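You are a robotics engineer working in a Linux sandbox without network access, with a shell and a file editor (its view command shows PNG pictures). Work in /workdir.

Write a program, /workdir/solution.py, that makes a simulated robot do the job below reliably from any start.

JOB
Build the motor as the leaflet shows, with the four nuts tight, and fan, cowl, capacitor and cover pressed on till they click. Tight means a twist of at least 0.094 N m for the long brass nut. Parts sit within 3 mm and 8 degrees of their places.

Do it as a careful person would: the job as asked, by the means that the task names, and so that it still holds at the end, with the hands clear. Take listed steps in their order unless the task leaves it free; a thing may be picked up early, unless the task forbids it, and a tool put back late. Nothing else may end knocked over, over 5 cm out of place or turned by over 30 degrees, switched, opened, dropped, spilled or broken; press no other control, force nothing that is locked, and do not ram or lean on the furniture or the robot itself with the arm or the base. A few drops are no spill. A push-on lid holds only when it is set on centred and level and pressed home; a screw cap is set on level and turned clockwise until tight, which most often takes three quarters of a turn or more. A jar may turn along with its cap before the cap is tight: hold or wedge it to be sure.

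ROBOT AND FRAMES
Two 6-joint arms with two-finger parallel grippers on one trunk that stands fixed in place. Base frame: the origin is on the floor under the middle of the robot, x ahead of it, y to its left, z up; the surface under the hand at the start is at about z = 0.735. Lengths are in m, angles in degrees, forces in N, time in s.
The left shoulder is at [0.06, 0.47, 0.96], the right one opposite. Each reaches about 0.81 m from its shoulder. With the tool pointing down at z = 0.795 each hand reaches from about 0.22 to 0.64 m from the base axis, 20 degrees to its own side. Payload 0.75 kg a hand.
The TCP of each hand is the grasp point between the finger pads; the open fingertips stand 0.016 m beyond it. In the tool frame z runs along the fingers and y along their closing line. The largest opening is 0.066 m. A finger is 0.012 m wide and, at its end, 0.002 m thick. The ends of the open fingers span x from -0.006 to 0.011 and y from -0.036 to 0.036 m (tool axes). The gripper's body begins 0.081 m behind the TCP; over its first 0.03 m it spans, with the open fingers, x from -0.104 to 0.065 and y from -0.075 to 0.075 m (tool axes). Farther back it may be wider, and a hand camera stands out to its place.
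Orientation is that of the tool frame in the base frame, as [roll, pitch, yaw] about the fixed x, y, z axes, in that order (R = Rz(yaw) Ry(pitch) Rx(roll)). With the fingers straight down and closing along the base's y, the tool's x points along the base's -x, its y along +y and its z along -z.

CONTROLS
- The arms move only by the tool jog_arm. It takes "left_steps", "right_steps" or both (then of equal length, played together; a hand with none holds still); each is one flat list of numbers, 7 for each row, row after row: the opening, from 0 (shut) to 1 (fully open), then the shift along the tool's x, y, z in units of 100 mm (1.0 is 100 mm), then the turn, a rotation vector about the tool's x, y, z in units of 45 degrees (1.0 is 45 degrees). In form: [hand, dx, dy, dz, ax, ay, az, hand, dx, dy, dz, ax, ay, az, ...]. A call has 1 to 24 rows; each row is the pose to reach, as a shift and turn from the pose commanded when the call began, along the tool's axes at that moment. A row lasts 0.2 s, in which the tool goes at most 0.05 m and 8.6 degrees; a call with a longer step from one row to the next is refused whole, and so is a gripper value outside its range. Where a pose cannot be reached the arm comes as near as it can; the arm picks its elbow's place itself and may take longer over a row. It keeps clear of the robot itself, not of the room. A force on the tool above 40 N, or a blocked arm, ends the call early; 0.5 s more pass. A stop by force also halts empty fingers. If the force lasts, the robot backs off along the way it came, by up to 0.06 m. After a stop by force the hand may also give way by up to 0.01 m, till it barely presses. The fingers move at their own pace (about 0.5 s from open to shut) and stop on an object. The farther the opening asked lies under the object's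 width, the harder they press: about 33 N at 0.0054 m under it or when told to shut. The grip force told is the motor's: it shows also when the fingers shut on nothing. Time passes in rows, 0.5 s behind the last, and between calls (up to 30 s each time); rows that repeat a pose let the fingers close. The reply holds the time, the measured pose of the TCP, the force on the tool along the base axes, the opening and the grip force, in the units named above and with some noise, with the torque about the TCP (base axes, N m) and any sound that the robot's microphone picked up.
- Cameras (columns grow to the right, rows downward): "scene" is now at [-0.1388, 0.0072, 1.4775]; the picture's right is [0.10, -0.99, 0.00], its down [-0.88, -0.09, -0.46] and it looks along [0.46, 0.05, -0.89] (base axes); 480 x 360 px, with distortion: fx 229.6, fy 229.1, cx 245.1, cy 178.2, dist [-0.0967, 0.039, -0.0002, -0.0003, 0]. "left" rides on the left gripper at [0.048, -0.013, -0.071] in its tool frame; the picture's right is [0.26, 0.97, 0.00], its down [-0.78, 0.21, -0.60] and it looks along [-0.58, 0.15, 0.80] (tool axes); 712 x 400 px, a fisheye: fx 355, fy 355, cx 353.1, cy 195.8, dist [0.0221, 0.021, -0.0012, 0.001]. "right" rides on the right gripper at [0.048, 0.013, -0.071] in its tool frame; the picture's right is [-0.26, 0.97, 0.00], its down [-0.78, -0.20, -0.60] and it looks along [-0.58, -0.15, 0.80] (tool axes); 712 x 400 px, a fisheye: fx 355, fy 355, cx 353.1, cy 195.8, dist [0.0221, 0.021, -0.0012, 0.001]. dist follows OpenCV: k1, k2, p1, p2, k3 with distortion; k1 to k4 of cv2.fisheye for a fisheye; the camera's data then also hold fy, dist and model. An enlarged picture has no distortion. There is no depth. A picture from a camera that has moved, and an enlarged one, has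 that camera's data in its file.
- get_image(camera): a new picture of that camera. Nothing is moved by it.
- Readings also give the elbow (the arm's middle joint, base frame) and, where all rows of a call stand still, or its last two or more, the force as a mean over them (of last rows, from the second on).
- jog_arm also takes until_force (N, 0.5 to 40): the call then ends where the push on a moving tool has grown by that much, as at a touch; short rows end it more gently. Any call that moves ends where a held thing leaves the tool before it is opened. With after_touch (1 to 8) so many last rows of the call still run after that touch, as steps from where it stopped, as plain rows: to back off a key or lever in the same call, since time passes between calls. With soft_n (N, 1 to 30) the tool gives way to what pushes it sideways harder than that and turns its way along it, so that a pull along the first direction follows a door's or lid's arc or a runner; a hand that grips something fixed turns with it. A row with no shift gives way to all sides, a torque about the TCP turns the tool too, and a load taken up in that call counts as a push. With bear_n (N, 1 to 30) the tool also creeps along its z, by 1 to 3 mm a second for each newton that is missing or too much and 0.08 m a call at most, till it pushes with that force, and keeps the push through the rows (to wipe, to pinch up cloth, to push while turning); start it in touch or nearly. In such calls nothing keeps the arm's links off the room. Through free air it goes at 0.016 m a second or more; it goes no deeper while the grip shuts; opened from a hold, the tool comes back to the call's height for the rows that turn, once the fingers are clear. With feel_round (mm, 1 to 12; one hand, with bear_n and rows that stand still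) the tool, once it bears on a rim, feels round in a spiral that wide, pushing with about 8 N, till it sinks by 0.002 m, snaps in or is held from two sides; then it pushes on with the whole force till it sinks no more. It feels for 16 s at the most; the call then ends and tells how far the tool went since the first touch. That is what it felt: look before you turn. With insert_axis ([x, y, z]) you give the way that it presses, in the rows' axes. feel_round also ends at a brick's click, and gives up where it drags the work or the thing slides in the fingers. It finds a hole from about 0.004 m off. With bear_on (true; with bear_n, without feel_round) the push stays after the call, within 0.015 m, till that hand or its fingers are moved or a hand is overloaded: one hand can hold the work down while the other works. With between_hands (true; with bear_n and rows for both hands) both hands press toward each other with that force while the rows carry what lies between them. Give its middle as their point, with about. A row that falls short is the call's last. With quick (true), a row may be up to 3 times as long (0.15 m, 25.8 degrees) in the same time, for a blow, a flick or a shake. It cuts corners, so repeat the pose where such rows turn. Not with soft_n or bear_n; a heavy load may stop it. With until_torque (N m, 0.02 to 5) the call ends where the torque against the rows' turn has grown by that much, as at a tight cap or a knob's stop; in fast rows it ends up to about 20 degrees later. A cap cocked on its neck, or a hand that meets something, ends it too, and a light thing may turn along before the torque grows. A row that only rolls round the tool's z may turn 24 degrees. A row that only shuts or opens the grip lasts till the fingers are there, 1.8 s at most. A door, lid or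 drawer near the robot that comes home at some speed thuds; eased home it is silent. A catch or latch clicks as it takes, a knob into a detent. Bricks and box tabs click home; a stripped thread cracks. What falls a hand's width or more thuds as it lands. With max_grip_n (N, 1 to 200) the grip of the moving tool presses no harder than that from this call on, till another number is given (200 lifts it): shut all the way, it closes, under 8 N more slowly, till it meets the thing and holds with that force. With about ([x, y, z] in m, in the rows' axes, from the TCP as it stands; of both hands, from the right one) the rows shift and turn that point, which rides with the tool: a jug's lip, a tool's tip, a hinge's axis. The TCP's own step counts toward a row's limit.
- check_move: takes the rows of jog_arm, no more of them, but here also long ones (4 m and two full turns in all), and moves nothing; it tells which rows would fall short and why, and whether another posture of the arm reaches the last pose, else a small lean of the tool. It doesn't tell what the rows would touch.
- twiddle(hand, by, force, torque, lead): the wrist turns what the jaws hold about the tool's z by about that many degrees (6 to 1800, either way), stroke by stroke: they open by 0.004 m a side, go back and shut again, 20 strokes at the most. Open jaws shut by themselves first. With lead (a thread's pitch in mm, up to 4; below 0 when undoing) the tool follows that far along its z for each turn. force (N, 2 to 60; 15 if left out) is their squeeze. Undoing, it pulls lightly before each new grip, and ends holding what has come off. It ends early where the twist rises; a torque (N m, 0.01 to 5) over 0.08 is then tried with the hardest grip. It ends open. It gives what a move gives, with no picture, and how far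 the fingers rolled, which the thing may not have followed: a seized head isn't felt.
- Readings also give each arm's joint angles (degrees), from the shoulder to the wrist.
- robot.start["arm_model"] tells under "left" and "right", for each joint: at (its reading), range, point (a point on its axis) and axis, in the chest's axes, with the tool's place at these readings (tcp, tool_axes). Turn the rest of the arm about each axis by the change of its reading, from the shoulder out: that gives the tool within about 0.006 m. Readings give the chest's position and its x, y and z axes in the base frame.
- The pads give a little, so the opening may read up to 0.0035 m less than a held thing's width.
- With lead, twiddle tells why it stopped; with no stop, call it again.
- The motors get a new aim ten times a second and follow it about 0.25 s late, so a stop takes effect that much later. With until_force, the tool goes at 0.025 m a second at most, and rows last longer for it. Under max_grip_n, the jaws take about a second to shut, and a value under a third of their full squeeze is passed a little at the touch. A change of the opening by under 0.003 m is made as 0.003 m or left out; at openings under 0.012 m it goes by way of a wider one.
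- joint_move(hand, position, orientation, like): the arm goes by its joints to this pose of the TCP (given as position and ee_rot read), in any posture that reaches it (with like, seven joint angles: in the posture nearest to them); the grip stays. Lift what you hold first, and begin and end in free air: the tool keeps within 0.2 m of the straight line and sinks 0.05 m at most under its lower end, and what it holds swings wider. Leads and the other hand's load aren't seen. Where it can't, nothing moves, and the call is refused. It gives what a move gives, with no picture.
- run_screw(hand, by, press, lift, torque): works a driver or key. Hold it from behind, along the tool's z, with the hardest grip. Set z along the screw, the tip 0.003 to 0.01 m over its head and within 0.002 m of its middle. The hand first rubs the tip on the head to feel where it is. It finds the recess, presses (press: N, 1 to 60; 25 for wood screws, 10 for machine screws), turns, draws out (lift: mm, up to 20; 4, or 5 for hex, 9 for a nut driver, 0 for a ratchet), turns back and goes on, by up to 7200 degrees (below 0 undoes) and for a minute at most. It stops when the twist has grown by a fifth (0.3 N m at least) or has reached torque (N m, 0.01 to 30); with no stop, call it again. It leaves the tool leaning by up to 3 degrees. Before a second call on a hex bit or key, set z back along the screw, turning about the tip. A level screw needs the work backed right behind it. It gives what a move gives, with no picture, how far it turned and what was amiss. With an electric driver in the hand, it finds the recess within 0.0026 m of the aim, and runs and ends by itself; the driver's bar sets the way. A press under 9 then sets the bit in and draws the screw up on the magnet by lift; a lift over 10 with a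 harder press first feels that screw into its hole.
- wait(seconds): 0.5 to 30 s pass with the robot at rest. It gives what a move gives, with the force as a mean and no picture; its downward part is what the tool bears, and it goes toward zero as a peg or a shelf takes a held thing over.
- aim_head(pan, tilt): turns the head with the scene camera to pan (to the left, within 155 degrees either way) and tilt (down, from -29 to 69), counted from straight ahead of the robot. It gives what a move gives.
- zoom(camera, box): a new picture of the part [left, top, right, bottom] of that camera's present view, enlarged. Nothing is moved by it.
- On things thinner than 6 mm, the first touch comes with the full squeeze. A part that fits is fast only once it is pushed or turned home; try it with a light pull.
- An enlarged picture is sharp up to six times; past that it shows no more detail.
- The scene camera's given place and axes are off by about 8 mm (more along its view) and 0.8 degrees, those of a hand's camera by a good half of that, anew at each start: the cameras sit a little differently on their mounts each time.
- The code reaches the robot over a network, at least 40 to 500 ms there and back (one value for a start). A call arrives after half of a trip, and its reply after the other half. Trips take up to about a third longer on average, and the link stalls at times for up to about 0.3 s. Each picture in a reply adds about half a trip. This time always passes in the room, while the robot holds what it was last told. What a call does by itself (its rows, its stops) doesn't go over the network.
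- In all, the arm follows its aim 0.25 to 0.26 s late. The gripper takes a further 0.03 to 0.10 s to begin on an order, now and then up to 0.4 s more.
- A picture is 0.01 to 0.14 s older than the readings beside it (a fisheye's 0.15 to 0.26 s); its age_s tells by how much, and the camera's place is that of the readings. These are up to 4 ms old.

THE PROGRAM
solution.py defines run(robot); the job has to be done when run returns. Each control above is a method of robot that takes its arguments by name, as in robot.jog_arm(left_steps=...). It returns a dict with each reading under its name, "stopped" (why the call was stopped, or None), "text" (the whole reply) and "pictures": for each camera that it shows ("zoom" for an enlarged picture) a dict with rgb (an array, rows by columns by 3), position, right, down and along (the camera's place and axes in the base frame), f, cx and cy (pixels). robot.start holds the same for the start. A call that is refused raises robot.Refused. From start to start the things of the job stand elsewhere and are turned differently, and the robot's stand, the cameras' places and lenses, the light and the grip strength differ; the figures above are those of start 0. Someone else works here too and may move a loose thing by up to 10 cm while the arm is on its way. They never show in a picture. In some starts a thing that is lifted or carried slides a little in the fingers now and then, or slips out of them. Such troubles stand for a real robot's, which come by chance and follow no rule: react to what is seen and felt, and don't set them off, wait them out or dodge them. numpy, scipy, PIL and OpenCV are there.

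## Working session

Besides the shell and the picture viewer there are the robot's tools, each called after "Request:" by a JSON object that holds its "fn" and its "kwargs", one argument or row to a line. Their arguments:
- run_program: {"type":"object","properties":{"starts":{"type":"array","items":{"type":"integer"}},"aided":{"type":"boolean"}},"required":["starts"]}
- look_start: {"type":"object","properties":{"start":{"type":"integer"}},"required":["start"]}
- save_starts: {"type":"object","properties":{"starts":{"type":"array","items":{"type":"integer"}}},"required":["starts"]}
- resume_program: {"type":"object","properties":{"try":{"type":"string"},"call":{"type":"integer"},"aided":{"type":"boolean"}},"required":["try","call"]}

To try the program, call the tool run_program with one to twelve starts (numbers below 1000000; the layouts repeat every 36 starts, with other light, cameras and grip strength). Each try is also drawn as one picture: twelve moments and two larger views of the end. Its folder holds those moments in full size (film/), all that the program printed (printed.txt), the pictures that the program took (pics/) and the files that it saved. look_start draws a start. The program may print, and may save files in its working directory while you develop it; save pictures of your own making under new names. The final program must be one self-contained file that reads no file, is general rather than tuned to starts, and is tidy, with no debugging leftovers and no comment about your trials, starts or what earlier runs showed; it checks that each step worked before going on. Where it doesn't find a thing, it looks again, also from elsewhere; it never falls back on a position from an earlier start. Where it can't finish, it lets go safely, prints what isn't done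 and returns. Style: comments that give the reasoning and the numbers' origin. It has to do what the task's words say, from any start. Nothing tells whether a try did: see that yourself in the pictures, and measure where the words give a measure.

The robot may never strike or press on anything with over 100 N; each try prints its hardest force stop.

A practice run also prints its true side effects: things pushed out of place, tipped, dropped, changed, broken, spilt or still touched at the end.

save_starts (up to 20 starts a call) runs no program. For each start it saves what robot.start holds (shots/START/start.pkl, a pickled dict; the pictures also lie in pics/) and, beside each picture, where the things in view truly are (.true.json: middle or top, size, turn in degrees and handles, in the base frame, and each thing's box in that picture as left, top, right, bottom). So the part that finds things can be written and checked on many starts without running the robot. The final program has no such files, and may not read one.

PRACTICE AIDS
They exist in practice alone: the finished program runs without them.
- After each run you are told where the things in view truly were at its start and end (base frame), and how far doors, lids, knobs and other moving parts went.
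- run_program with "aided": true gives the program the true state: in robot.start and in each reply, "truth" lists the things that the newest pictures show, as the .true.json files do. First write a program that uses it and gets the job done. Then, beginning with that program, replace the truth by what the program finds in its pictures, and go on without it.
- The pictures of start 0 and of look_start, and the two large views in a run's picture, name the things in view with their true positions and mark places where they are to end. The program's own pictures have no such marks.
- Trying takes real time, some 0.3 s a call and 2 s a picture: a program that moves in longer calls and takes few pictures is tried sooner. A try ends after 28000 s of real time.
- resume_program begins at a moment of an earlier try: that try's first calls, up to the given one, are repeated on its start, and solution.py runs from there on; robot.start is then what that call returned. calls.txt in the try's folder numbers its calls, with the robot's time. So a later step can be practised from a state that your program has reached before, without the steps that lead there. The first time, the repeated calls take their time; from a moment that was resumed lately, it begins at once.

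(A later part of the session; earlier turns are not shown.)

```bash
cd /workdir && cat src/m2_vision.py && cat src/m6_find.py
```

```text
# ---------------------------------------------------------------- models of solid things

class Shape:
    """A rigid thing: the edges that a camera sees on it, and the solids that hide edges and block hands.

    All sizes are given in mm. An edge with a radius is a rounded one or a cylinder's wall: it shows
    where the line of sight grazes it.
    """

    def __init__(self):
        self.edges = np.zeros((0, 7))  # point, tangent, signed radius
        self.tubes, self.hulls = [], []

    def edge(self, points, tangents, radius):
        for r in (radius, -radius) if radius else (0,):
            self.edges = np.vstack([self.edges, np.c_[points * MM, unit(tangents), np.full(len(points), r * MM)]])
        return self

    def line(self, a, b, count=10, radius=0):
        a, b = np.array(a, float), np.array(b, float)
        share = (np.arange(count)[:, None] + 0.75) / (count + 0.5)
        return self.edge(a + share * (b - a), np.tile(b - a, (count, 1)), radius)

    def loop(self, corners, count=10, radius=0):
        for a, b in zip(corners, np.roll(corners, 1, axis=0)):
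            self.line(a, b, count, radius)
        return self

    def ring(self, r, z, at=(0, 0), count=40, radius=0):
        a = (np.arange(count) + 0.3) * 2 * np.pi / count
        points = np.c_[at[0] + r * np.cos(a), at[1] + r * np.sin(a), np.full(count, z)]
        return self.edge(points, np.c_[-np.sin(a), np.cos(a), 0 * a], radius)

    def wall(self, r, low, high, at=(0, 0), count=10):
        return self.line((*at, low), (*at, high), count, r)

    def tube(self, inner, outer, low, high, at=(0, 0)):
        self.tubes.append(np.array([*at, inner, outer, low, high]) * MM)
        return self

    def prism(self, outline, low, high):
        """A convex solid on a counter-clockwise outline."""
        outline = np.array(outline, float)[:, :2] * MM
        along = np.roll(outline, -1, axis=0) - outline
        normal = unit(np.c_[along[:, 1], -along[:, 0]])
        self.hulls.append(np.vstack([np.c_[normal, 0 * normal[:, 0], (normal * outline).sum(1)],
                                     [0, 0, 1, high * MM], [0, 0, -1, -low * MM]]))
        return self

    def rounded_block(self, hx, hy, low, high, radius, at=(0, 0), count=16):
        for z in (low + radius, high - radius):
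            self.loop(rectangle(hx - radius, hy - radius, z, at), count, radius)
        self.prism(rectangle(hx - radius, hy - radius, 0, at), low, high)
        return self.prism(rectangle(hx, hy, 0, at), low + radius, high - radius)

    def add(self, other, T):
        """Take in another shape that stands upright at T."""
        R, p = T[:3, :3], T[:3, 3]
        self.edges = np.vstack([self.edges, np.c_[apply(T, other.edges[:, :3]), other.edges[:, 3:6] @ R.T, other.edges[:, 6]]])
        self.tubes += [np.r_[apply(T, [*tube[:2], 0])[:2], tube[2:4], tube[4:] + p[2]] for tube in other.tubes]
        self.hulls += [np.c_[hull[:, :3] @ R.T, hull[:, 3] + hull[:, :3] @ R.T @ p] for hull in other.hulls]
        return self

    def outline(self, eye):
        """The edges' points and tangents as seen from `eye`, both in the shape's own frame."""
        P, T, r = self.edges[:, :3], self.edges[:, 3:6], self.edges[:, 6:]
        out = eye - P
        out -= (out * T).sum(1, keepdims=True) * T
        far = np.maximum(np.linalg.norm(out, axis=1, keepdims=True), np.abs(r) + 1e-6)
        out /= far
        return P + r * r / far * out + r * np.sqrt(1 - (r / far) ** 2) * np.cross(T, out), T

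    def hides(self, P, eye, skin):
        """Which points lie behind the solids, each made thinner by `skin`."""
        D = eye - P
        D = np.where(np.abs(D) < 1e-9, 1e-9, D)
        flat = D[:, 0] ** 2 + D[:, 1] ** 2
        hidden = np.zeros(len(P), bool)
        for x, y, inner, outer, low, high in self.tubes:
            ox, oy = P[:, 0] - x, P[:, 1] - y
            mid = -(ox * D[:, 0] + oy * D[:, 1]) / flat
            miss = (ox * ox + oy * oy) / flat - mid * mid
            half = np.sqrt(np.maximum((outer - skin) ** 2 / flat - miss, 0))
            t0, t1 = (low + skin - P[:, 2]) / D[:, 2], (high - skin - P[:, 2]) / D[:, 2]
            enter = np.maximum(np.maximum(mid - half, np.minimum(t0, t1)), 0)
            leave = np.minimum(np.minimum(mid + half, np.maximum(t0, t1)), 1)
            bore = np.sqrt(np.maximum((inner + skin) ** 2 / flat - miss, 0)) * (inner > 0)
            hidden |= (enter < leave) & ~((mid - bore <= enter) & (leave <= mid + bore))
        for hull in self.hulls:
            speed = D @ hull[:, :3].T
            t = (hull[:, 3] - skin - P @ hull[:, :3].T) / np.where(np.abs(speed) < 1e-12, 1e-12, speed)
            enter = np.where(speed < 0, t, 0).max(1, initial=0)
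            hidden |= enter < np.where(speed >= 0, t, 1).min(1, initial=1)
        return hidden

    def distance(self, P, beyond=np.inf):
        """How far points lie outside the solids (a lower bound near the corners of prisms), up to `beyond`."""
        gap = np.full(len(P), beyond)
        if not len(P):
            return gap
        least, most = P.min(0), P.max(0)
        for x, y, inner, outer, low, high in self.tubes:
            if (least < np.array([x + outer, y + outer, high]) + beyond).all() and (most > np.array([x - outer, y - outer, low]) - beyond).all():
                r = np.hypot(P[:, 0] - x, P[:, 1] - y)
                dr = np.maximum(r - outer, inner - r) if inner else r - outer
                dz = np.maximum(low - P[:, 2], P[:, 2] - high)
                gap = np.minimum(gap, np.where((dr > 0) & (dz > 0), np.hypot(dr, dz), np.maximum(dr, dz)))
        for hull in self.hulls:
            if (np.minimum(hull[:, :3] * least, hull[:, :3] * most).sum(1) - hull[:, 3]).max() < beyond:
                gap = np.minimum(gap, (hull[:, :3] @ P.T - hull[:, 3:]).max(0))
        return gap


def rectangle(hx, hy, z, at=(0, 0)):
    return [(at[0] + sx * hx, at[1] + sy * hy, z) for sx, sy in ((1, 1), (-1, 1), (-1, -1), (1, -1))]


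# ---------------------------------------------------------------- pictures

class View:
    """A picture with its lens, the camera's pose as best known, and what is known to block the sight."""

    def __init__(self, picture, camera=None, blockers=()):
        self.rgb = picture["rgb"]
        self.focal = np.array([picture["f"], picture.get("fy", picture["f"])])
        self.centre = np.array([picture["cx"], picture["cy"]])
        self.model, self.dist = picture.get("model"), picture.get("dist")
        self.given = pose(picture["position"], Rotation.from_matrix(
            np.array([picture["right"], picture["down"], picture["along"]]).T).as_matrix())
        self.camera = self.given if camera is None else camera
        self.blockers = list(blockers)
        # The square root evens out the grain between dark and bright parts.
        self.tone = np.sqrt(self.rgb.astype(np.float32) + 4)
        self._smooth = {}

    def smooth(self, sigma):
        if sigma not in self._smooth:
            self._smooth[sigma] = cv2.GaussianBlur(self.tone, (0, 0), sigma)
        return self._smooth[sigma]

    def project(self, points):
        X = apply(inverse(self.camera), np.atleast_2d(points))
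        if self.model == "fisheye":
            r = np.maximum(np.hypot(X[:, 0], X[:, 1]), 1e-12)
            angle = np.arctan2(r, X[:, 2])
            xy = X[:, :2] * (angle * np.polyval([*self.dist[::-1], 1], angle ** 2) / r)[:, None]
        else:
            xy = X[:, :2] / np.maximum(X[:, 2:], 1e-4)
            if self.model:  # the head camera's tangential terms are under a tenth of a pixel
                xy = xy * np.polyval([self.dist[1], self.dist[0], 1], (xy ** 2).sum(1))[:, None]
        return xy * self.focal + self.centre

    def rays(self, pixels):
        xy = (np.atleast_2d(pixels) - self.centre) / self.focal
        seen = np.maximum(np.linalg.norm(xy, axis=1), 1e-12)
        r = seen
        if self.model:
            terms = [*self.dist[::-1], 1] if self.model == "fisheye" else [self.dist[1], self.dist[0], 1]
            for _ in range(8):
                r = seen / np.polyval(terms, r * r)
        angle = r if self.model == "fisheye" else np.arctan(r)
        return np.c_[xy * (np.sin(angle) / seen)[:, None], np.cos(angle)] @ self.camera[:3, :3].T

    def on_level(self, pixels, z):
        eye, rays = self.camera[:3, 3], self.rays(pixels)
        return eye + rays * ((z - eye[2]) / np.minimum(rays[:, 2], -1e-3))[:, None]

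    def pixels_per_metre(self, point):
        X = apply(inverse(self.camera), point)
        return self.focal[0] / (np.linalg.norm(X) if self.model == "fisheye" else max(X[2], 0.02))

    def contains(self, pixels, margin=3):
        height, width = self.rgb.shape[:2]
        return ((pixels >= margin) & (pixels <= [width - 1 - margin, height - 1 - margin])).all(-1)

    def blocked(self, points, skin=-1.0 * MM):
        hidden = np.zeros(len(points), bool)
        for shape, T in self.blockers:
            back = inverse(T)
            hidden |= shape.hides(apply(back, points), apply(back, self.camera[:3, 3]), skin)
        return hidden

    def outline(self, shape, T):
        """The visible edge points of a shape at T: in space, in the picture, and the normals there."""
        eye = apply(inverse(T), self.camera[:3, 3])
        P, tangent = shape.outline(eye)
        seen = ~shape.hides(P, eye, 0.1 * MM)
        P, tangent = apply(T, P[seen]), tangent[seen] @ T[:3, :3].T
        uv = self.project(P)
        seen = self.contains(uv) & ~self.blocked(P)
        P, uv = P[seen], uv[seen]
        along = unit(self.project(P + 1e-4 * tangent[seen]) - uv)
        return P, uv, np.c_[along[:, 1], -along[:, 0]]

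    def edges_near(self, uv, normal, reach):
        """For each point, the offset along its normal (pixels) and the strength of the likeliest edge."""
        steps = np.arange(-reach - 1.5, reach + 1.6, 0.5)
        across = np.c_[-normal[:, 1], normal[:, 0]]
        profile = sum(sample(self.smooth(0.9), (uv + k * across)[:, None] + steps[:, None] * normal[:, None])
                      for k in (-1.5, 0, 1.5)) / 3
        slope, steps = np.linalg.norm(profile[:, 2:] - profile[:, :-2], axis=2), steps[1:-1]
        middle = slope[:, 1:-1]
        merit = np.where((middle >= slope[:, :-2]) & (middle > slope[:, 2:]),
                         np.sqrt(middle) * np.exp(-(steps[1:-1] / reach) ** 2), 0)
        i, j = np.arange(len(uv)), merit.argmax(1) + 1
        a, b, c = slope[i, j - 1], slope[i, j], slope[i, j + 1]
        offset = steps[j] + 0.25 * np.clip((a - c) / np.minimum(a - 2 * b + c, -1e-6), -1, 1)
        return offset, b * (merit.max(1) > 0)

    def edge_fit(self, uv, normal, sigma):
        """0 to 1 for each point: is there an edge that runs the expected way?"""
        key = ("slopes", sigma)
        if key not in self._smooth:
            gx, gy = (cv2.Sobel(self.smooth(sigma), cv2.CV_32F, k, 1 - k, scale=sigma / 8) for k in (1, 0))
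            xx, xy, yy = (gx * gx).sum(2), (gx * gy).sum(2), (gy * gy).sum(2)
            # Doubled angle, as light-to-dark and dark-to-light count alike; 0.2 is a faint but real edge.
            self._smooth[key] = np.dstack([xx - yy, 2 * xy]) / (xx + yy + 0.2 ** 2)[..., None]
        doubled = np.stack([normal[..., 0] ** 2 - normal[..., 1] ** 2, 2 * normal[..., 0] * normal[..., 1]], -1)
        agree = (sample(self._smooth[key], uv, cv2.BORDER_CONSTANT) * doubled).sum(-1)
        return np.maximum(agree, 0) ** 2


def sample(image, pixels, border=cv2.BORDER_REPLICATE):
    """Bilinear samples at an array of pixel positions of two or three dimensions."""
    grid = np.asarray(pixels, np.float32)
    out = cv2.remap(image, grid if grid.ndim == 3 else grid[None], None, cv2.INTER_LINEAR, borderMode=border)
    return out if grid.ndim == 3 else out[0]


# ---------------------------------------------------------------- fitting models to pictures

def seek(view, shape, guesses, radius, grain, level=True):
    """Slide each guessed pose over the picture, `radius` metres at most; return the best pose and its score.

    The pose found keeps its height if `level`, else its distance from the camera.
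    """
    best = (guesses[0], 0.0)
    for T in guesses:
        P, uv, normal = view.outline(shape, T)
        if len(P) < 12:
            continue
        keep = slice(None, None, 1 + len(P) // 250)
        middle = P.mean(0)
        scale = view.pixels_per_metre(middle)
        step = float(np.clip(round(grain * scale), 1, 6))
        ticks = np.arange(-int(radius * scale / step), int(radius * scale / step) + 1) * step
        shifts = np.array([s for s in itertools.product(ticks, ticks) if np.hypot(*s) <= radius * scale])
        scores = np.concatenate([view.edge_fit(uv[keep] + part[:, None], normal[keep], step).mean(1)
                                 for part in np.array_split(shifts, 1 + len(shifts) // 4000)])
        if scores.max() > best[1]:
            pixel, eye = view.project(middle) + shifts[scores.argmax()], view.camera[:3, 3]
            there = (view.on_level(pixel, middle[2]) if level
                     else eye + view.rays(pixel) * np.linalg.norm(middle - eye))[0]
            best = (shifted(T, there - middle), scores.max())
    return best


def fit(items, T, spread, reaches, prior=None):
    """Refine a pose on the edges of (view, shape) pairs.

    `spread` gives the standard deviations of shift and turn about `prior` (or T); `reaches` how far
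    (metres) edges are sought in each round. Returns the pose and the share of edge points that agree.
    """
    prior = T if prior is None else prior
    stiff = np.diag(1 / np.square(spread))
    agree = 0.0
    for reach in reaches:
        rows, misses, trust, slack = [], [], [], []
        for view, shape in items:
            P, uv, normal = view.outline(shape, T)
            if len(P) < 6:
                continue
            scale = view.pixels_per_metre(P.mean(0))
            offset, strength = view.edges_near(uv, normal, max(reach * scale, 2.0))
            pull = np.column_stack([((view.project(P + d) - uv) * normal).sum(1) / 1e-4 for d in 1e-4 * np.eye(3)])
            rows.append(np.c_[pull, np.cross(P - T[:3, 3], pull)] / scale)
            misses.append(offset / scale)
            trust.append(np.clip((strength - 0.1) / 0.4, 0, 1))
            slack.append(np.full(len(P), max(reach / 3, 0.6 / scale)))
        if not rows:
            return T, 0.0
        J, miss, trust, slack = (np.concatenate(x) for x in (rows, misses, trust, slack))
        step = np.zeros(6)
        for _ in range(4):
            weight = trust / (1 + ((miss - J @ step) / slack) ** 2) ** 2
            # Neighbouring points share the model's errors: all together count as 40 points good to 0.15 mm.
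            weight = weight * min(1, 40 / max(weight.sum(), 1e-9)) / np.maximum(0.15 * MM, slack / 3) ** 2
            step = np.linalg.solve(J.T * weight @ J + stiff, J.T @ (weight * miss) - stiff @ difference(T, prior))
        T = nudged(T, step)
        agree = np.mean((np.abs(miss - J @ step) < 1.5 * slack) & (trust > 0.2))
    return T, agree
# ---------------------------------------------------------------- finding loose parts

def spread(across, up, tilt, turn):
    return np.array([across * MM, across * MM, up * MM, tilt * DEG, tilt * DEG, turn * DEG])


def turns(kind, step):
    """Turns about its axis that cover all looks of a part, `step` metres apart at its rim."""
    period = 2 * np.pi / kind.fold if kind.fold else 0
    return np.linspace(0, period, 1 + int(period * kind.radius / step), endpoint=False)


def set_down(kind, R, at, level):
    """The pose in which a part, turned by R, has its middle over `at` and its lowest point at `level`."""
    middle = R @ kind.middle
    return pose([at[0] - middle[0], at[1] - middle[1], level - (kind.hull @ R[2]).min() * (R[2, 2] < 0.999)], R)


def on_side(kind, heading):
    """Lying with its top toward `heading`; a hexagon lies on a flat."""
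    return rot_z(heading) @ rot_y(np.pi / 2) @ rot_z(np.pi / 2)


def resting_poses(kind, view, pixel, reach, lying):
    """The ways in which a part seen within `reach` metres of a pixel may rest there."""
    attitudes = ([on_side(kind, a * DEG) for a in range(0, 180 if kind is NUT else 360, 10)] if lying
                 else [rot_z(a) for a in turns(kind, 4 * MM)])
    poses = []
    for level, margin in ((0, reach), (TABLE, -reach)):
        at = view.on_level(pixel, level + (kind.radius if lying else kind.height / 2))[0]
        if floor_under(at, margin) == level:
            poses += [set_down(kind, R, at, level) for R in attitudes]
    # A wide part that stands over the tray's edge tips outward till its rim meets the table.
    at = view.on_level(pixel, TABLE / 3 + kind.height / 2)[0]
    beyond = np.r_[at[:2] - np.array(TRAY[1]) * MM, np.array(TRAY[0]) * MM - at[:2]]
    if not lying and kind.radius > 20 * MM and -reach < beyond.max() < kind.size + reach:
        hinge = rot_z(beyond.argmax() * np.pi / 2) @ [0, 1, 0]
        for tilt, R in itertools.product(np.array([14, 22, 30]) * DEG, attitudes):
            R = rot(hinge * tilt) @ R
            poses.append(set_down(kind, R, at, TABLE))
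    return poses


def propped_poses(kind, view, pixel):
    """The ways in which a fallen part at a pixel may be propped up on a holder or on another part."""
    poses = []
    for tilt, toward, spin in itertools.product((15, 30, 45), range(0, 360, 30), turns(kind, 12 * MM)):
        R = rot(rot_z(toward * DEG) @ [0, tilt * DEG, 0]) @ rot_z(spin)
        middle = apply(set_down(kind, R, (0, 0), 0), kind.middle)
        poses.append(set_down(kind, R, view.on_level(pixel, middle[2])[0], 0))
    return poses


def leans(T):
    return 5 * DEG < tilt_of(T) < 60 * DEG


def rests(kind, T):
    """Could a part stay at T: not on its edge, not in the tray, and not hanging beside it?"""
    hull = apply(T, kind.hull)
    if lies(T) and not kind.lies or (hull[:, 2] - floor_under(hull, -3 * MM)).min() < (-6 if leans(T) else -3) * MM:
        return False
    return hull[:, 2].min() < TABLE + 4 * MM or floor_under(apply(T, kind.middle), 4 * MM) == 0


def slid_to_floor(view, kind, T):
    """A leaning part, moved along the line of sight till its lowest point is on the table or the tray."""
    hull, sight = apply(T, kind.hull), T[:3, 3] - view.camera[:3, 3]
    lowest = hull[hull[:, 2].argmin()]
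    return shifted(T, sight * (floor_under(lowest, -8 * MM) + 1 * MM - lowest[2]) / sight[2])


def doubt_for(kind, T, doubt):
    """A round part's turn about its own axis cannot be seen, so a fit has to leave it alone."""
    return doubt if kind.fold or lies(T) else np.r_[doubt[:5], 1e-4]


def refine(view, kind, T, reaches):
    """Fit a resting part to one view: only a leaning one may change its tilt and height."""
    return fit([(view, kind.shape)], T, doubt_for(kind, T, spread(4, 3, 6, 8) if leans(T) else spread(4, 0.3, 0.4, 8)), reaches)


def likeness(view, kind, wood):
    """0 to 1 for each pixel: has it the colour of this kind of part?"""
    light = 2 * np.log(view.smooth(1.5)) - wood
    red, blue, tolerance, _ = kind.colour
    like = np.exp(-((light[..., 0] - light[..., 1] - red) ** 2 + (light[..., 2] - light[..., 1] - blue) ** 2) / (2 * tolerance ** 2))
    return like * (light[..., 1] < -0.5) if kind.colour is BLACK else like


def pixel_grid(view, step=4):
    height, width = view.rgb.shape[:2]
    return np.stack(np.meshgrid(np.arange(step // 2, width, step), np.arange(step // 2, height, step)), -1)


def judge(view, kind, T, wood):
    """0 to 1: how well a view bears out the edges and the colour of a part at T."""
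    P, uv, normal = view.outline(kind.shape, T)
    eye = apply(inverse(T), view.camera[:3, 3])
    if not rests(kind, T) or len(P) < 0.3 * (~kind.shape.hides(kind.shape.outline(eye)[0], eye, 0.1 * MM)).sum():
        return 0.0
    scale = view.pixels_per_metre(P.mean(0))
    pixels = np.random.default_rng(0).uniform(uv.min(0) - 8 * MM * scale, uv.max(0) + 8 * MM * scale, (800, 2))
    pixels = pixels[view.contains(pixels) & ~view.blocked(view.on_level(pixels, P[:, 2].mean()))]
    behind, like = apply(inverse(T), view.on_level(pixels, 2 * TABLE)), sample(likeness(view, kind, wood), pixels)
    inside, around = kind.shape.hides(behind, eye, 0.3 * MM), ~kind.shape.hides(behind, eye, -2.5 * MM)
    # The colour has to end where the part ends: the leaflet, too, is grey and full of edges.
    contrast = like[inside].sum() / max(inside.sum(), 1) - 2 * np.percentile(np.r_[like[around], 0], 70)
    fits, colour = view.edge_fit(uv, normal, 1.0), contrast / kind.colour[3]
    if kind.size < 25 * MM:
        return fits.mean() * np.clip(colour, 0, 1)
    # Straight edges abound on the bench, but only a big part itself shows its edges in all four directions.
    # That outweighs its colour, which on bare metal depends on the surroundings.
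    angle = np.arctan2(normal[:, 1], normal[:, 0])
    sector = np.round((angle - np.angle(np.exp(2j * angle).sum()) / 2) / (np.pi / 4)) % 4
    weakest = min([fits[sector == k].mean() for k in range(4) if (sector == k).sum() > 3], default=0)
    edges = (fits.mean() + weakest) / 2 if lies(T) else fits.mean()
    return edges * np.clip(max(colour, (weakest - 0.35) / 0.2), 0, 1)


def slide(view, kind, guesses, reach, grain):
    """The guessed poses, each slid to where it fits a view best; the best first."""
    slid = [seek(view, kind.shape, [T], reach, grain) for T in guesses]
    return [T for T, _ in sorted(slid, key=lambda found: -found[1])]


def examine(view, kind, guesses, reach, wood):
    """The pose near the guessed ones that a view bears out best, as its score and the pose."""
    slid = [T for T in slide(view, kind, guesses, reach, np.clip(kind.size / 15, 0.7 * MM, 2 * MM)) if leans(T) or rests(kind, T)]
    fitted = [refine(view, kind, T, np.array([2.5, 2, 1.5, 1, 1]) * MM)[0] for T in slid[:6]]
    fitted = [slid_to_floor(view, kind, T) if leans(T) else T for T in fitted]
    return max([(judge(view, kind, T, wood), T) for T in fitted], key=lambda found: found[0], default=(0, None))


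class Search:
    """A search for the parts whose places are unknown, in views of one camera. Those that are found join the bench."""

    def __init__(self, bench, views, close=False):
        self.bench, self.views, self.close = bench, views, close
        self.floors, self.free, wood, anything = [], [], [], []
        for view in views:
            view.blockers += bench.solids() + bench.fixed[1:]
            grid = pixel_grid(view).reshape(-1, 2)
            floor = view.on_level(grid, 0)
            self.floors.append(floor)
            self.free.append(~view.blocked(floor, -2.5 * MM) & (floor_under(floor, 0.14) == 0)
                             & (floor[:, 0] > TABLE_FRONT) & (floor[:, 0] < LEAFLET))
            view.blockers.append((TRAY_SHAPE, np.eye(4)))
            anything.append(view.tone[grid[:, 1], grid[:, 0]])
            wood.append(anything[-1][self.free[-1] & (floor_under(floor) == 0)])
        self.wood = 2 * np.log(np.median(np.vstack(wood if sum(map(len, wood)) > 30 else anything), axis=0))

    def seeds(self, kind):
        """The best-seen patches of the kind's colour, as views and pixels."""
        found = []
        for view, floor, clear in zip(self.views, self.floors, self.free):
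            grid = pixel_grid(view)
            if clear.any():
                radius = min(kind.size, 1.3 * kind.radius) * view.pixels_per_metre(np.median(floor[clear], axis=0)) / 4
                like = likeness(view, kind, self.wood)[grid[..., 1], grid[..., 0]] * clear.reshape(grid.shape[:2])
                mass = cv2.GaussianBlur(like.astype(np.float32), (0, 0), 0.6 * radius, borderType=cv2.BORDER_CONSTANT)
                mass -= cv2.GaussianBlur(like.astype(np.float32), (0, 0), 2 * radius)
                for row, column in np.argwhere((mass == cv2.dilate(mass, np.ones((5, 5)))) & (mass > kind.colour[3] / 5)):
                    aside = np.abs(grid[row, column] / view.rgb.shape[1::-1] - 0.5).max()
                    found.append((mass[row, column] * (1 - aside), view, grid[row, column]))
        kept = []
        for _, view, pixel in sorted(found, key=lambda seed: -seed[0]):
            at = view.on_level(pixel, kind.height / 2)[0]
            if all(np.linalg.norm(at - other) > max(kind.size, 15 * MM) for *_, other in kept):
                kept.append((view, pixel, at))
        return [seed[:2] for seed in kept[:self.bench.missing(kind) + 5]]

    def at_seed(self, kind, view, pixel):
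        reach = max(9 * MM, 0.6 * kind.size)
        found, foot = (0, None), view.on_level(pixel, kind.radius / 3) * [1, 1, 0] + 2 * MM * UP
        propped = self.close and not kind.lies and self.bench.prop_near(foot, kind.size + 5 * MM)
        # The rarer a way of resting, the better it has to fit.
        for likely, handicap, poses in ((True, 0, lambda: resting_poses(kind, view, pixel, reach, False)),
                                        (kind.lies, 0.05, lambda: resting_poses(kind, view, pixel, reach, True)),
                                        (propped, 0.08, lambda: propped_poses(kind, view, pixel))):
            if likely and found[0] < 0.55:
                score, T = examine(view, kind, poses(), reach, self.wood)
                if score - handicap > found[0] and (not leans(T) or self.bench.prop_near(apply(T, kind.hull), 5 * MM)):
                    found = (score - handicap, T)
        return found

    def confirm(self, part):
        """The score of a part where it is believed to be; its pose changes only if that is clearly off."""
        score, T = max([examine(view, part.kind, [part.pose], 5 * MM, self.wood) for view in self.views
                        if view.contains(view.project(part.middle))[0]], key=lambda found: found[0], default=(0, None))
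        if score > 0.25 and np.linalg.norm(apply(T, part.kind.middle) - part.middle) > 3 * MM:
            part.pose = T
        return score

    def admit(self, part):
        if self.bench.missing(part.kind) and self.bench.room(part.middle[None], floor=False) > 0:
            self.bench.parts.append(part)
            back = inverse(part.pose)
            for view, floor, free in zip(self.views, self.floors, self.free):
                view.blockers.append((part.kind.shape, part.pose))
                free &= ~part.kind.shape.hides(apply(back, floor), apply(back, view.camera[:3, 3]), -2.5 * MM)

    def run(self, believed, enough):
        """Admit what scores `enough`, or a little less where it was believed to be; returns the doubtful finds."""
        hints = []
        # Big parts come before small ones, as what has been found explains its patch of colour.
        for kind in KIT:
            doubtful = []
            for part in believed:
                if part.kind is kind:
                    score = self.confirm(part)
                    self.admit(part) if score > enough - 0.12 else doubtful.append((score, part))
            # From afar, a small look-alike must not stand in for a part that is merely hard to see in its old place.
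            trusted = self.close or not doubtful or kind.size > 15 * MM
            finds = [self.at_seed(kind, *seed) for seed in self.seeds(kind)] if self.bench.missing(kind) else []
            for score, T in sorted(finds, key=lambda found: -found[0]):
                if trusted and score > enough:
                    self.admit(Part(kind, T))
                elif score > 0.15:
                    doubtful.append((score, Part(kind, T)))
            hints += [part for _, part in sorted(doubtful, key=lambda found: -found[0])]
        return hints
```

```bash
cd /workdir && cat src/m5_plan.py | sed -n 1,330p
```

```text
# ---------------------------------------------------------------- room for the hand

FINGERTIP = np.array([3.6, 0, 16]) * MM  # midway between the fingers' ends, in the tool frame
# Joint ranges with a margin; the elbow and the wrist's pitch are kept off their straight, singular positions.
LIMITS = np.array([[-170, -95, 26, -165, 10, -165], [170, 70, 160, 165, 112, 165]]) * DEG


def within_limits(q):
    # With the hand rolled over, its housing meets the forearm some 32 degrees sooner.
    return q is not None and (q >= LIMITS[0]).all() and (q <= LIMITS[1]).all() and q[4] <= LIMITS[1, 4] + 32 * DEG * np.cos(q[5])


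def box_points(low, high, spacing):
    axes = [np.linspace(a, b, 2 + int((b - a) / spacing)) for a, b in zip(low, high)]
    grid = np.stack(np.meshgrid(*axes, indexing="ij"), -1).reshape(-1, 3)
    return grid[((grid == low) | (grid == high)).any(1)] * MM


def finger_points():
    """Points on the finger at +y when shut: a wedge that grows toward the hand."""
    points = []
    for back in np.r_[0:20:2.5, 20:98:4]:
        grown = min(back, 68)
        x0, x1, y0, y1 = min(-3, -1.25 - 0.39 * grown), max(10.5, 8.5 + 0.24 * grown), 0.099 * grown, 2.1 + 0.437 * grown
        xs, ys = np.linspace(x0, x1, 3 + int((x1 - x0) / 4)), np.linspace(y0, y1, 2 + int((y1 - y0) / 4))
        points += [(x, y, 16 - back) for x in xs for y in ys if x in (x0, x1) or y in (y0, y1)]
    return np.array(points) * MM


FINGER_POINTS = finger_points()
# Rail, camera and the housing opposite it, as the robot's description bounds them.
BODY_POINTS = np.vstack([box_points((-28, -75, -111), (28, 75, -81), 6), box_points((28, -23, -105), (65, 23, -68), 6),
                         box_points((-104, -24, -135), (-28, 24, -84), 10), box_points((-35, -35, -230), (35, 35, -111), 18)])


def hand_points(width):
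    finger = FINGER_POINTS + [0, width / 2, 0]
    return np.vstack([finger, finger * [1, -1, 1], BODY_POINTS])


def floor_under(points, margin=3 * MM):
    on_tray = (points[..., :2] > np.array(TRAY[0]) * MM - margin) & (points[..., :2] < np.array(TRAY[1]) * MM + margin)
    return np.where(on_tray.all(-1), 0, TABLE)


class Bench:
    """What stands where."""

    def __init__(self, stand):
        self.parts = []
        self.base = np.eye(4)  # the motor base's pose; it creeps on the tray while it is worked on
        self.ceiling = TABLE  # during a search, anything may stand anywhere up to this height
        self.daring = 0.0  # the hand's model is ample, so as a last resort this much is added to the room for it
        # The robot's own platform overhangs the near edge (the robot keeps 15 mm off it); the leaflet stands behind.
        self.fixed = [(BASE, self.base), (FIXTURES, np.eye(4)), (Shape().prism(rectangle(300, 900, 0, (-107, 0)), 770, 848), stand),
                      (Shape().prism(rectangle(50, 500, 0, (50, 0)), -20, 400), pose([0.25, 0, 0], rot_y(12 * DEG)))]

    def solids(self, but=()):
        return [(BASE, self.base)] + [(p.kind.shape, p.pose) for p in self.parts if p not in but]

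    def loose(self, kind=None):
        return [p for p in self.parts if not p.fitted and kind in (None, p.kind)]

    def missing(self, kind):
        return KIT[kind] - sum(part.kind is kind for part in self.parts)

    def motor(self, but=()):
        """The base with all that is fitted, as one shape in the bench frame."""
        shape = Shape().add(BASE, self.base)
        for part in self.parts:
            if part.fitted and part not in but:
                shape.add(part.kind.shape, part.pose)
        return shape

    def shift_motor(self, X):
        self.base[:] = X @ self.base
        for part in self.parts:
            if part.fitted:
                part.pose = X @ part.pose

    def prop_near(self, points, reach):
        """Is there anything within reach of these points that a part could lean on, be it the tray's edge?"""
        return ((floor_under(points, reach) == 0).any() and (floor_under(points, -reach) < 0).any()
                or any(shape.distance(apply(inverse(T), points), 2 * reach).min() < reach for shape, T in self.solids() + self.fixed[1:2]))

    def room(self, points, but=(), floor=True):
        """The least distance from points to anything on the bench; 30 mm stands for any more."""
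        gap = min(30 * MM, (points[:, 2] - np.maximum(floor_under(points), self.ceiling)).min() if floor else np.inf)
        low = points[points[:, 2] < 0.2]
        for shape, T in self.fixed:
            gap = min(gap, shape.distance(apply(inverse(T), low), gap).min(initial=gap))
        for part in self.parts:
            if part not in but:
                near = low[np.linalg.norm(low - part.middle, axis=1) < part.kind.size + gap]
                if len(near):
                    gap = min(gap, part.kind.shape.distance(apply(inverse(part.pose), near), gap).min())
        return gap + self.daring


# ---------------------------------------------------------------- choosing grasps

def azimuth(arm, point):
    way = point - arm.geometry.shoulder
    return np.arctan2(way[1], way[0])


def rest_joints(side):
    """The hand drawn back to its own side, above everything and out of the head camera's way."""
    return joints_for(side, pose(SHOULDER[side] + [0.28, 0, 0.10], tool_axes(0, 0)))


def lies(T):
    return tilt_of(T) > 60 * DEG


class Grasp:
    """The tool's pose in a part's frame, with the pads' distance when shut on it and when open.

    `twist` turns the part's frame as it rests into its frame as it is held. With `skew`, the hand is turned about the
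    vertical from square to a lying part, which it then pinches corner to corner.
    """

    def __init__(self, kind, heading, lean, width, ahead, height, twist=np.eye(4), cost=0.0, skew=0.0):
        R = tool_axes(heading, lean)
        if kind.flat:  # a leaning finger touches with its lower corner, so that little of it reaches below the grip
            self.pad = FINGERTIP + [4.4 * MM * min(1, lean / (25 * DEG)), 0, 0]
        else:  # square to a round part's axis, the fingertips have to pass its widest place
            self.pad = FINGERTIP - UP * (4 if width < 40 * MM else 1.5) * MM * max(0, 4 * abs(np.sin(lean)) - 3)
        self.tool = pose(rot_z(heading) @ [ahead, 0, height] - R @ self.pad, R)
        if skew:
            self.tool = pose(kind.middle, rot(rot_z(heading) @ [skew, 0, 0])) @ shifted(self.tool, -kind.middle)
        self.heading, self.lean, self.height, self.twist, self.cost = heading, lean, height, twist, cost
        self.style, self.shaky = (lean, width, ahead, height, skew), ahead != 0 or abs(lean) > 61 * DEG and kind.weight > 3
        self.least, self.width = width, width * np.cos(skew) + kind.height * abs(np.sin(skew))
        self.wide = min(Arm.JAWS, self.width + 12 * MM)
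        self.loose = min(Arm.JAWS, self.width + 5 * MM)


class Tamp(Grasp):
    """The fingertips, `width` apart, on a part's top. When they lean, they touch it with their lowest corners."""

    def __init__(self, kind, lean, width):
        super().__init__(kind, 0, lean, width, 0, kind.height)
        self.pad = FINGERTIP + [6.5 * MM * min(1, lean / (8 * DEG)), 0, 0]
        self.tool[:3, 3] = kind.height * UP - self.tool[:3, :3] @ self.pad
        self.loose = width


def grasps(kind, T, makeshift, stays_lying):
    """The grasps that come at a part at T from above: the usual ones, or else makeshifts for a part in a bad place."""
    holds, heights, twists, skews = kind.holds, [kind.grip], [np.eye(4)], [0]
    leans = np.arange(0, 61 if tilt_of(T) < 5 * DEG else 91, 2.5 if makeshift else 5)
    if lies(T):
        leans = np.arange(-150, 151, 5 if makeshift else 10)
        if kind is not ROTOR:  # held near its middle, it does not swing
            heights = [0.65 * kind.height, 0.5 * kind.height][:1 + makeshift]
        if kind is NUT:  # it lies on a flat, so it is taken across the corners; and either end may be the top
            holds, twists = [(30, 14.9, 0)], [np.eye(4), pose([0, 0, kind.height], rot_x(np.pi))]
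            if makeshift and stays_lying:  # close to the tray's edge, the jaws have to shut along that
                leans, heights, skews = np.arange(50, 131, 10), np.linspace(0.25, 0.75, 5) * kind.height, np.arange(-75, 91, 15) * DEG
    elif kind is NUT and T[2, 3] < TABLE / 2 and makeshift:  # on the table it may stand close to the tray's edge
        heights = [15 * MM]
    elif T[2, 3] < 4 * MM:  # off its holder, a thin ring cannot be reached under
        heights = [max(kind.grip, 0.4 * MM)]
    if makeshift and not lies(T):
        if kind in (COVER, NUT):  # the jaws square it up as they shut
            twists = [pose(R=rot_z(angle * DEG)) for angle in (range(-20, 21, 10) if kind is COVER else range(-25, 31, 5))]
        elif not kind.fold or kind is SHIELD:  # friction holds it by a chord on the near side, up to 10 degrees off
            holds = [(None, width * np.cos(angle), -width / 2 * np.sin(angle)) for _, width, _ in holds for angle in np.array([0, 5, 10]) * DEG]
    for (heading, width, ahead), lean, twist in itertools.product(holds, leans * DEG, twists):
        for turn in (np.arange(0, 360, 7.5 if heading is None else 360 / kind.fold) + (heading or 0)) * DEG:
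            up = T[2, :3] @ twist[:3, :3] @ tool_axes(turn, lean)
            if up[2] < -0.45 and abs(up[1]) < (0.15 if lies(T) else 0.45):
                cost = (max(np.arccos(min(-up[2], 1)), 0 if lies(T) else lean) / (30 * DEG)) ** 2
                cost += makeshift * (1 + (3 * abs(yaw_of(twist)) if twist[2, 2] > 0 else 0) + (30 * -ahead / width if heading is None else 0))
                for height, skew in itertools.product(heights, skews):
                    yield Grasp(kind, turn, lean, width * MM, ahead * MM, height, twist, cost + abs(np.sin(2 * skew)), skew)


def backed(T, by):
    return shifted(T, -by * T[:3, 2])


def strain(arm, poses):
    """How awkward the postures for these tool poses are; infinite if one cannot be reached."""
    worst = 0.0
    for T in poses:
        q = arm.geometry.joints(T)
        if not within_limits(q) or np.linalg.norm((T[:3, 3] - arm.geometry.shoulder)[:2]) < 0.16:  # or it would meet its own arm
            return np.inf
        # The hand follows its command badly near the shoulder's stop, with a nearly straight elbow or wrist, and
        # with a much rolled forearm.
        _, shoulder, elbow, roll, pitch, spin = q / DEG
        worst = max(worst, max(0, shoulder - 67) / 2 + max(0, 52 - elbow) / 11 + max(0, 34 - elbow) / 6
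                    + max(0, 30 - pitch) / 12 + (roll / 70) ** 2 + (spin / 160) ** 2)
    return worst


def can_lift(arm, q, weight, margin=0.2):
    """The shoulder's motor is at its limit when gravity pulls the joint 2.5 degrees from its command."""
    return q is not None and (not weight or arm.sag(q, weight)[1] < (2.5 - margin) * DEG)


def crowding(gap, enough, least):
    return np.inf if gap < least else 6 * max(0, 1 - gap / enough) ** 2


LOOK_FROM = 45 * MM  # how far the open hand stands back from a part to look at it


def approach(bench, arm, part, T, grasp):
    """The cost of getting the open hand round a part to T, and whether it has to come straight down for that."""
    hand = hand_points(grasp.wide)
    at_grasp = apply(T, hand)
    # The finger's points lie 2 mm outside its true corners, so they may seem to touch the floor.
    if ((at_grasp[:, 2] - floor_under(at_grasp)).min() < (-2 if part.kind.flat else 0.5 - 2.5 * np.sin(tilt_of(T))) * MM
            or part.kind.shape.distance(apply(grasp.tool, hand)).min() < 1.5 * MM):
        return np.inf, False

    def cramp(poses):
        return max(crowding(bench.room(apply(X, hand), [part], floor=False), 10 * MM, 2.5 * MM) + strain(arm, [X]) for X in poses)

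    there = cramp([T, shifted(T, 15 * MM * UP)])
    if there == np.inf:
        return there, False
    return min((max(there, cramp([backed(T, LOOK_FROM / 2), backed(T, LOOK_FROM)])), False),
               (max(there, cramp([shifted(T, 30 * MM * UP)])) + 2.5, True))


def way_out(bench, arm, part, T, grasp):
    """The shortest level shift after which a part taken with the tool at T can be raised, or None.

    A heavy part far out has to be drawn nearer first, and one beside the robot's platform away from it.
    """
    points = np.vstack([hand_points(grasp.width)[::2], apply(inverse(grasp.tool), part.kind.hull)])

    def clear(shifts):
        return all(bench.room(apply(shifted(T, shift), points), [part], floor=False) > 2 * MM for shift in shifts)

    weight = part.kind.weight
    for margin, far in itertools.product((0.2, 0.05) if weight else [0], np.arange(0, 201, 20) * MM):
        for turn in np.array([180, 160, 200, 135, 225, 90, 270, 45, 315, 0] if far else [0]) * DEG:
            shift = rot_z(azimuth(arm, T[:3, 3]) + turn) @ [far, 0, 0]
            q = arm.geometry.joints(shifted(T, shift + 25 * MM * UP))
            if (within_limits(q) and can_lift(arm, q, weight, margin)
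                    and clear(shift * gone / far + (3 if weight else 15) * MM * UP for gone in np.arange(20 * MM, far + MM, 10 * MM))
                    and clear(shift + height * MM * UP for height in (40, 70, 100))):
                return shift
    return None


def place_crowding(bench, part, grasp, poses, rise):
    hand = hand_points(grasp.loose)
    gap = 30 * MM
    # The fingertips may end just above what the part sits on, so the test begins a little higher.
    for T, height in itertools.product(poses, np.linspace(3.5 * MM, rise, 2 + int(rise / (20 * MM)))):
        gap = min(gap, bench.room(apply(shifted(T, height * UP), hand), [part]))
        if gap < 1 * MM:
            break
    return crowding(gap, 5 * MM, 1 * MM)


class Goal:
    """A place for a part on `site`, with the heights (mm) of its foot: clear of everything, first able to touch,
    where it is let go, and home.

    `within`: how well it has to be aimed. `caught`: once below this it cannot go astray. `slack`: how far above home
    it may stay. `fold`: the symmetry of the fit, as for a Kind. `tamps`: the openings with which fingertips can press
    on the part. `clicks`: it is a push fit. `onto`: the goal of a part that it goes over, and that may lean.
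    `gently`: it is eased in by sight, not by feel.
    """

    def __init__(self, site, kind, at, clear, entry, release, home, within=0.9, caught=None, slack=1.2, fold=0, tamps=(),
                 clicks=False, onto=None, gently=False):
        self.site, self.kind, self.at, self.fold = site, kind, np.array(at) * MM, fold
        self.clear, self.entry, self.release, self.home = clear * MM, entry * MM, release * MM, home * MM
        self.within, self.caught, self.slack = within * MM, (caught or max(entry - 2.5, release + 2)) * MM, slack * MM
        self.tamps, self.clicks, self.onto, self.gently = tamps, clicks, onto, gently
        self.part, self.plan, self.stuck = None, None, False  # the part that has been let go here, and how
        self.lying = False

    def pose(self, z, R=np.eye(3)):
        return self.site @ set_down(self.kind, R, self.at, z)

    def attitudes(self, grasp):
        """The ways in which the part may be turned here, each with a cost."""
        if self.fold and not isinstance(grasp, Tamp):
            return [(0.0, rot_z(yaw * DEG)) for yaw in np.arange(0, 360, 360 / self.fold)]
        return [(0.0, rot_z(yaw * DEG - grasp.heading)) for yaw in np.arange(0, 360, 7.5)]

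    def prospect(self, R):
        """What is still to be done for a part that is left here."""
        return 0.0


class Spot(Goal):
    """A free place on the tray where a part is set down, to be taken up again with a better grip.

    `outlook` gives the cost of going on from a resting pose.
    """

    def __init__(self, kind, at, lying, outlook):
        super().__init__(np.eye(4), kind, at / MM, 25, 0, 0, 0)
        self.lying, self.outlook, self.known = lying, outlook, {}

    def attitudes(self, grasp):
        # Let go at up to 0.6 of the angle at which it would tip over, a part rocks back upright.
        most = min(0.6 * np.arctan(min(self.kind.radius, 30 * MM) / (self.kind.height / 2)), 30 * DEG) * (self.kind is not NUT)
        tips = [(0, np.pi / 2), (0, -np.pi / 2)] if self.lying else [(3 * share ** 2, share * most) for share in {0, 0.5, 1} if most or not share]
        hinge = rot_z(grasp.heading) @ [0, 1, 0]
        return [(cost, rot_z(yaw - grasp.heading) @ rot(hinge * tip)) for cost, tip in tips
                for yaw in np.arange(0, 360, 30 if self.lying else 15) * DEG]

    def rest(self, R):
        """The pose in which the part ends when let go in the attitude R."""
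        return self.pose(0, on_side(self.kind, np.arctan2(R[1, 2], R[0, 2])) if self.lying else rot_z(yaw_of(R)))

    def prospect(self, R):
        key = round(np.arctan2(R[1, 2], R[0, 2]) / (30 * DEG)) % 12 if self.lying else 0
            self.known[key] = self.outlook(self.rest(R))


class Plan:
    """A way to move a part: it is taken (`from_above`, or along the fingers), drawn out by `drag` and left at `goal`
    in the attitude R."""

    def __init__(self, cost, part=None, goal=None, arm=None, grasp=None, R=None, from_above=False, drag=None):
        self.cost, self.part, self.goal, self.arm, self.grasp, self.R = cost, part, goal, arm, grasp, R
```

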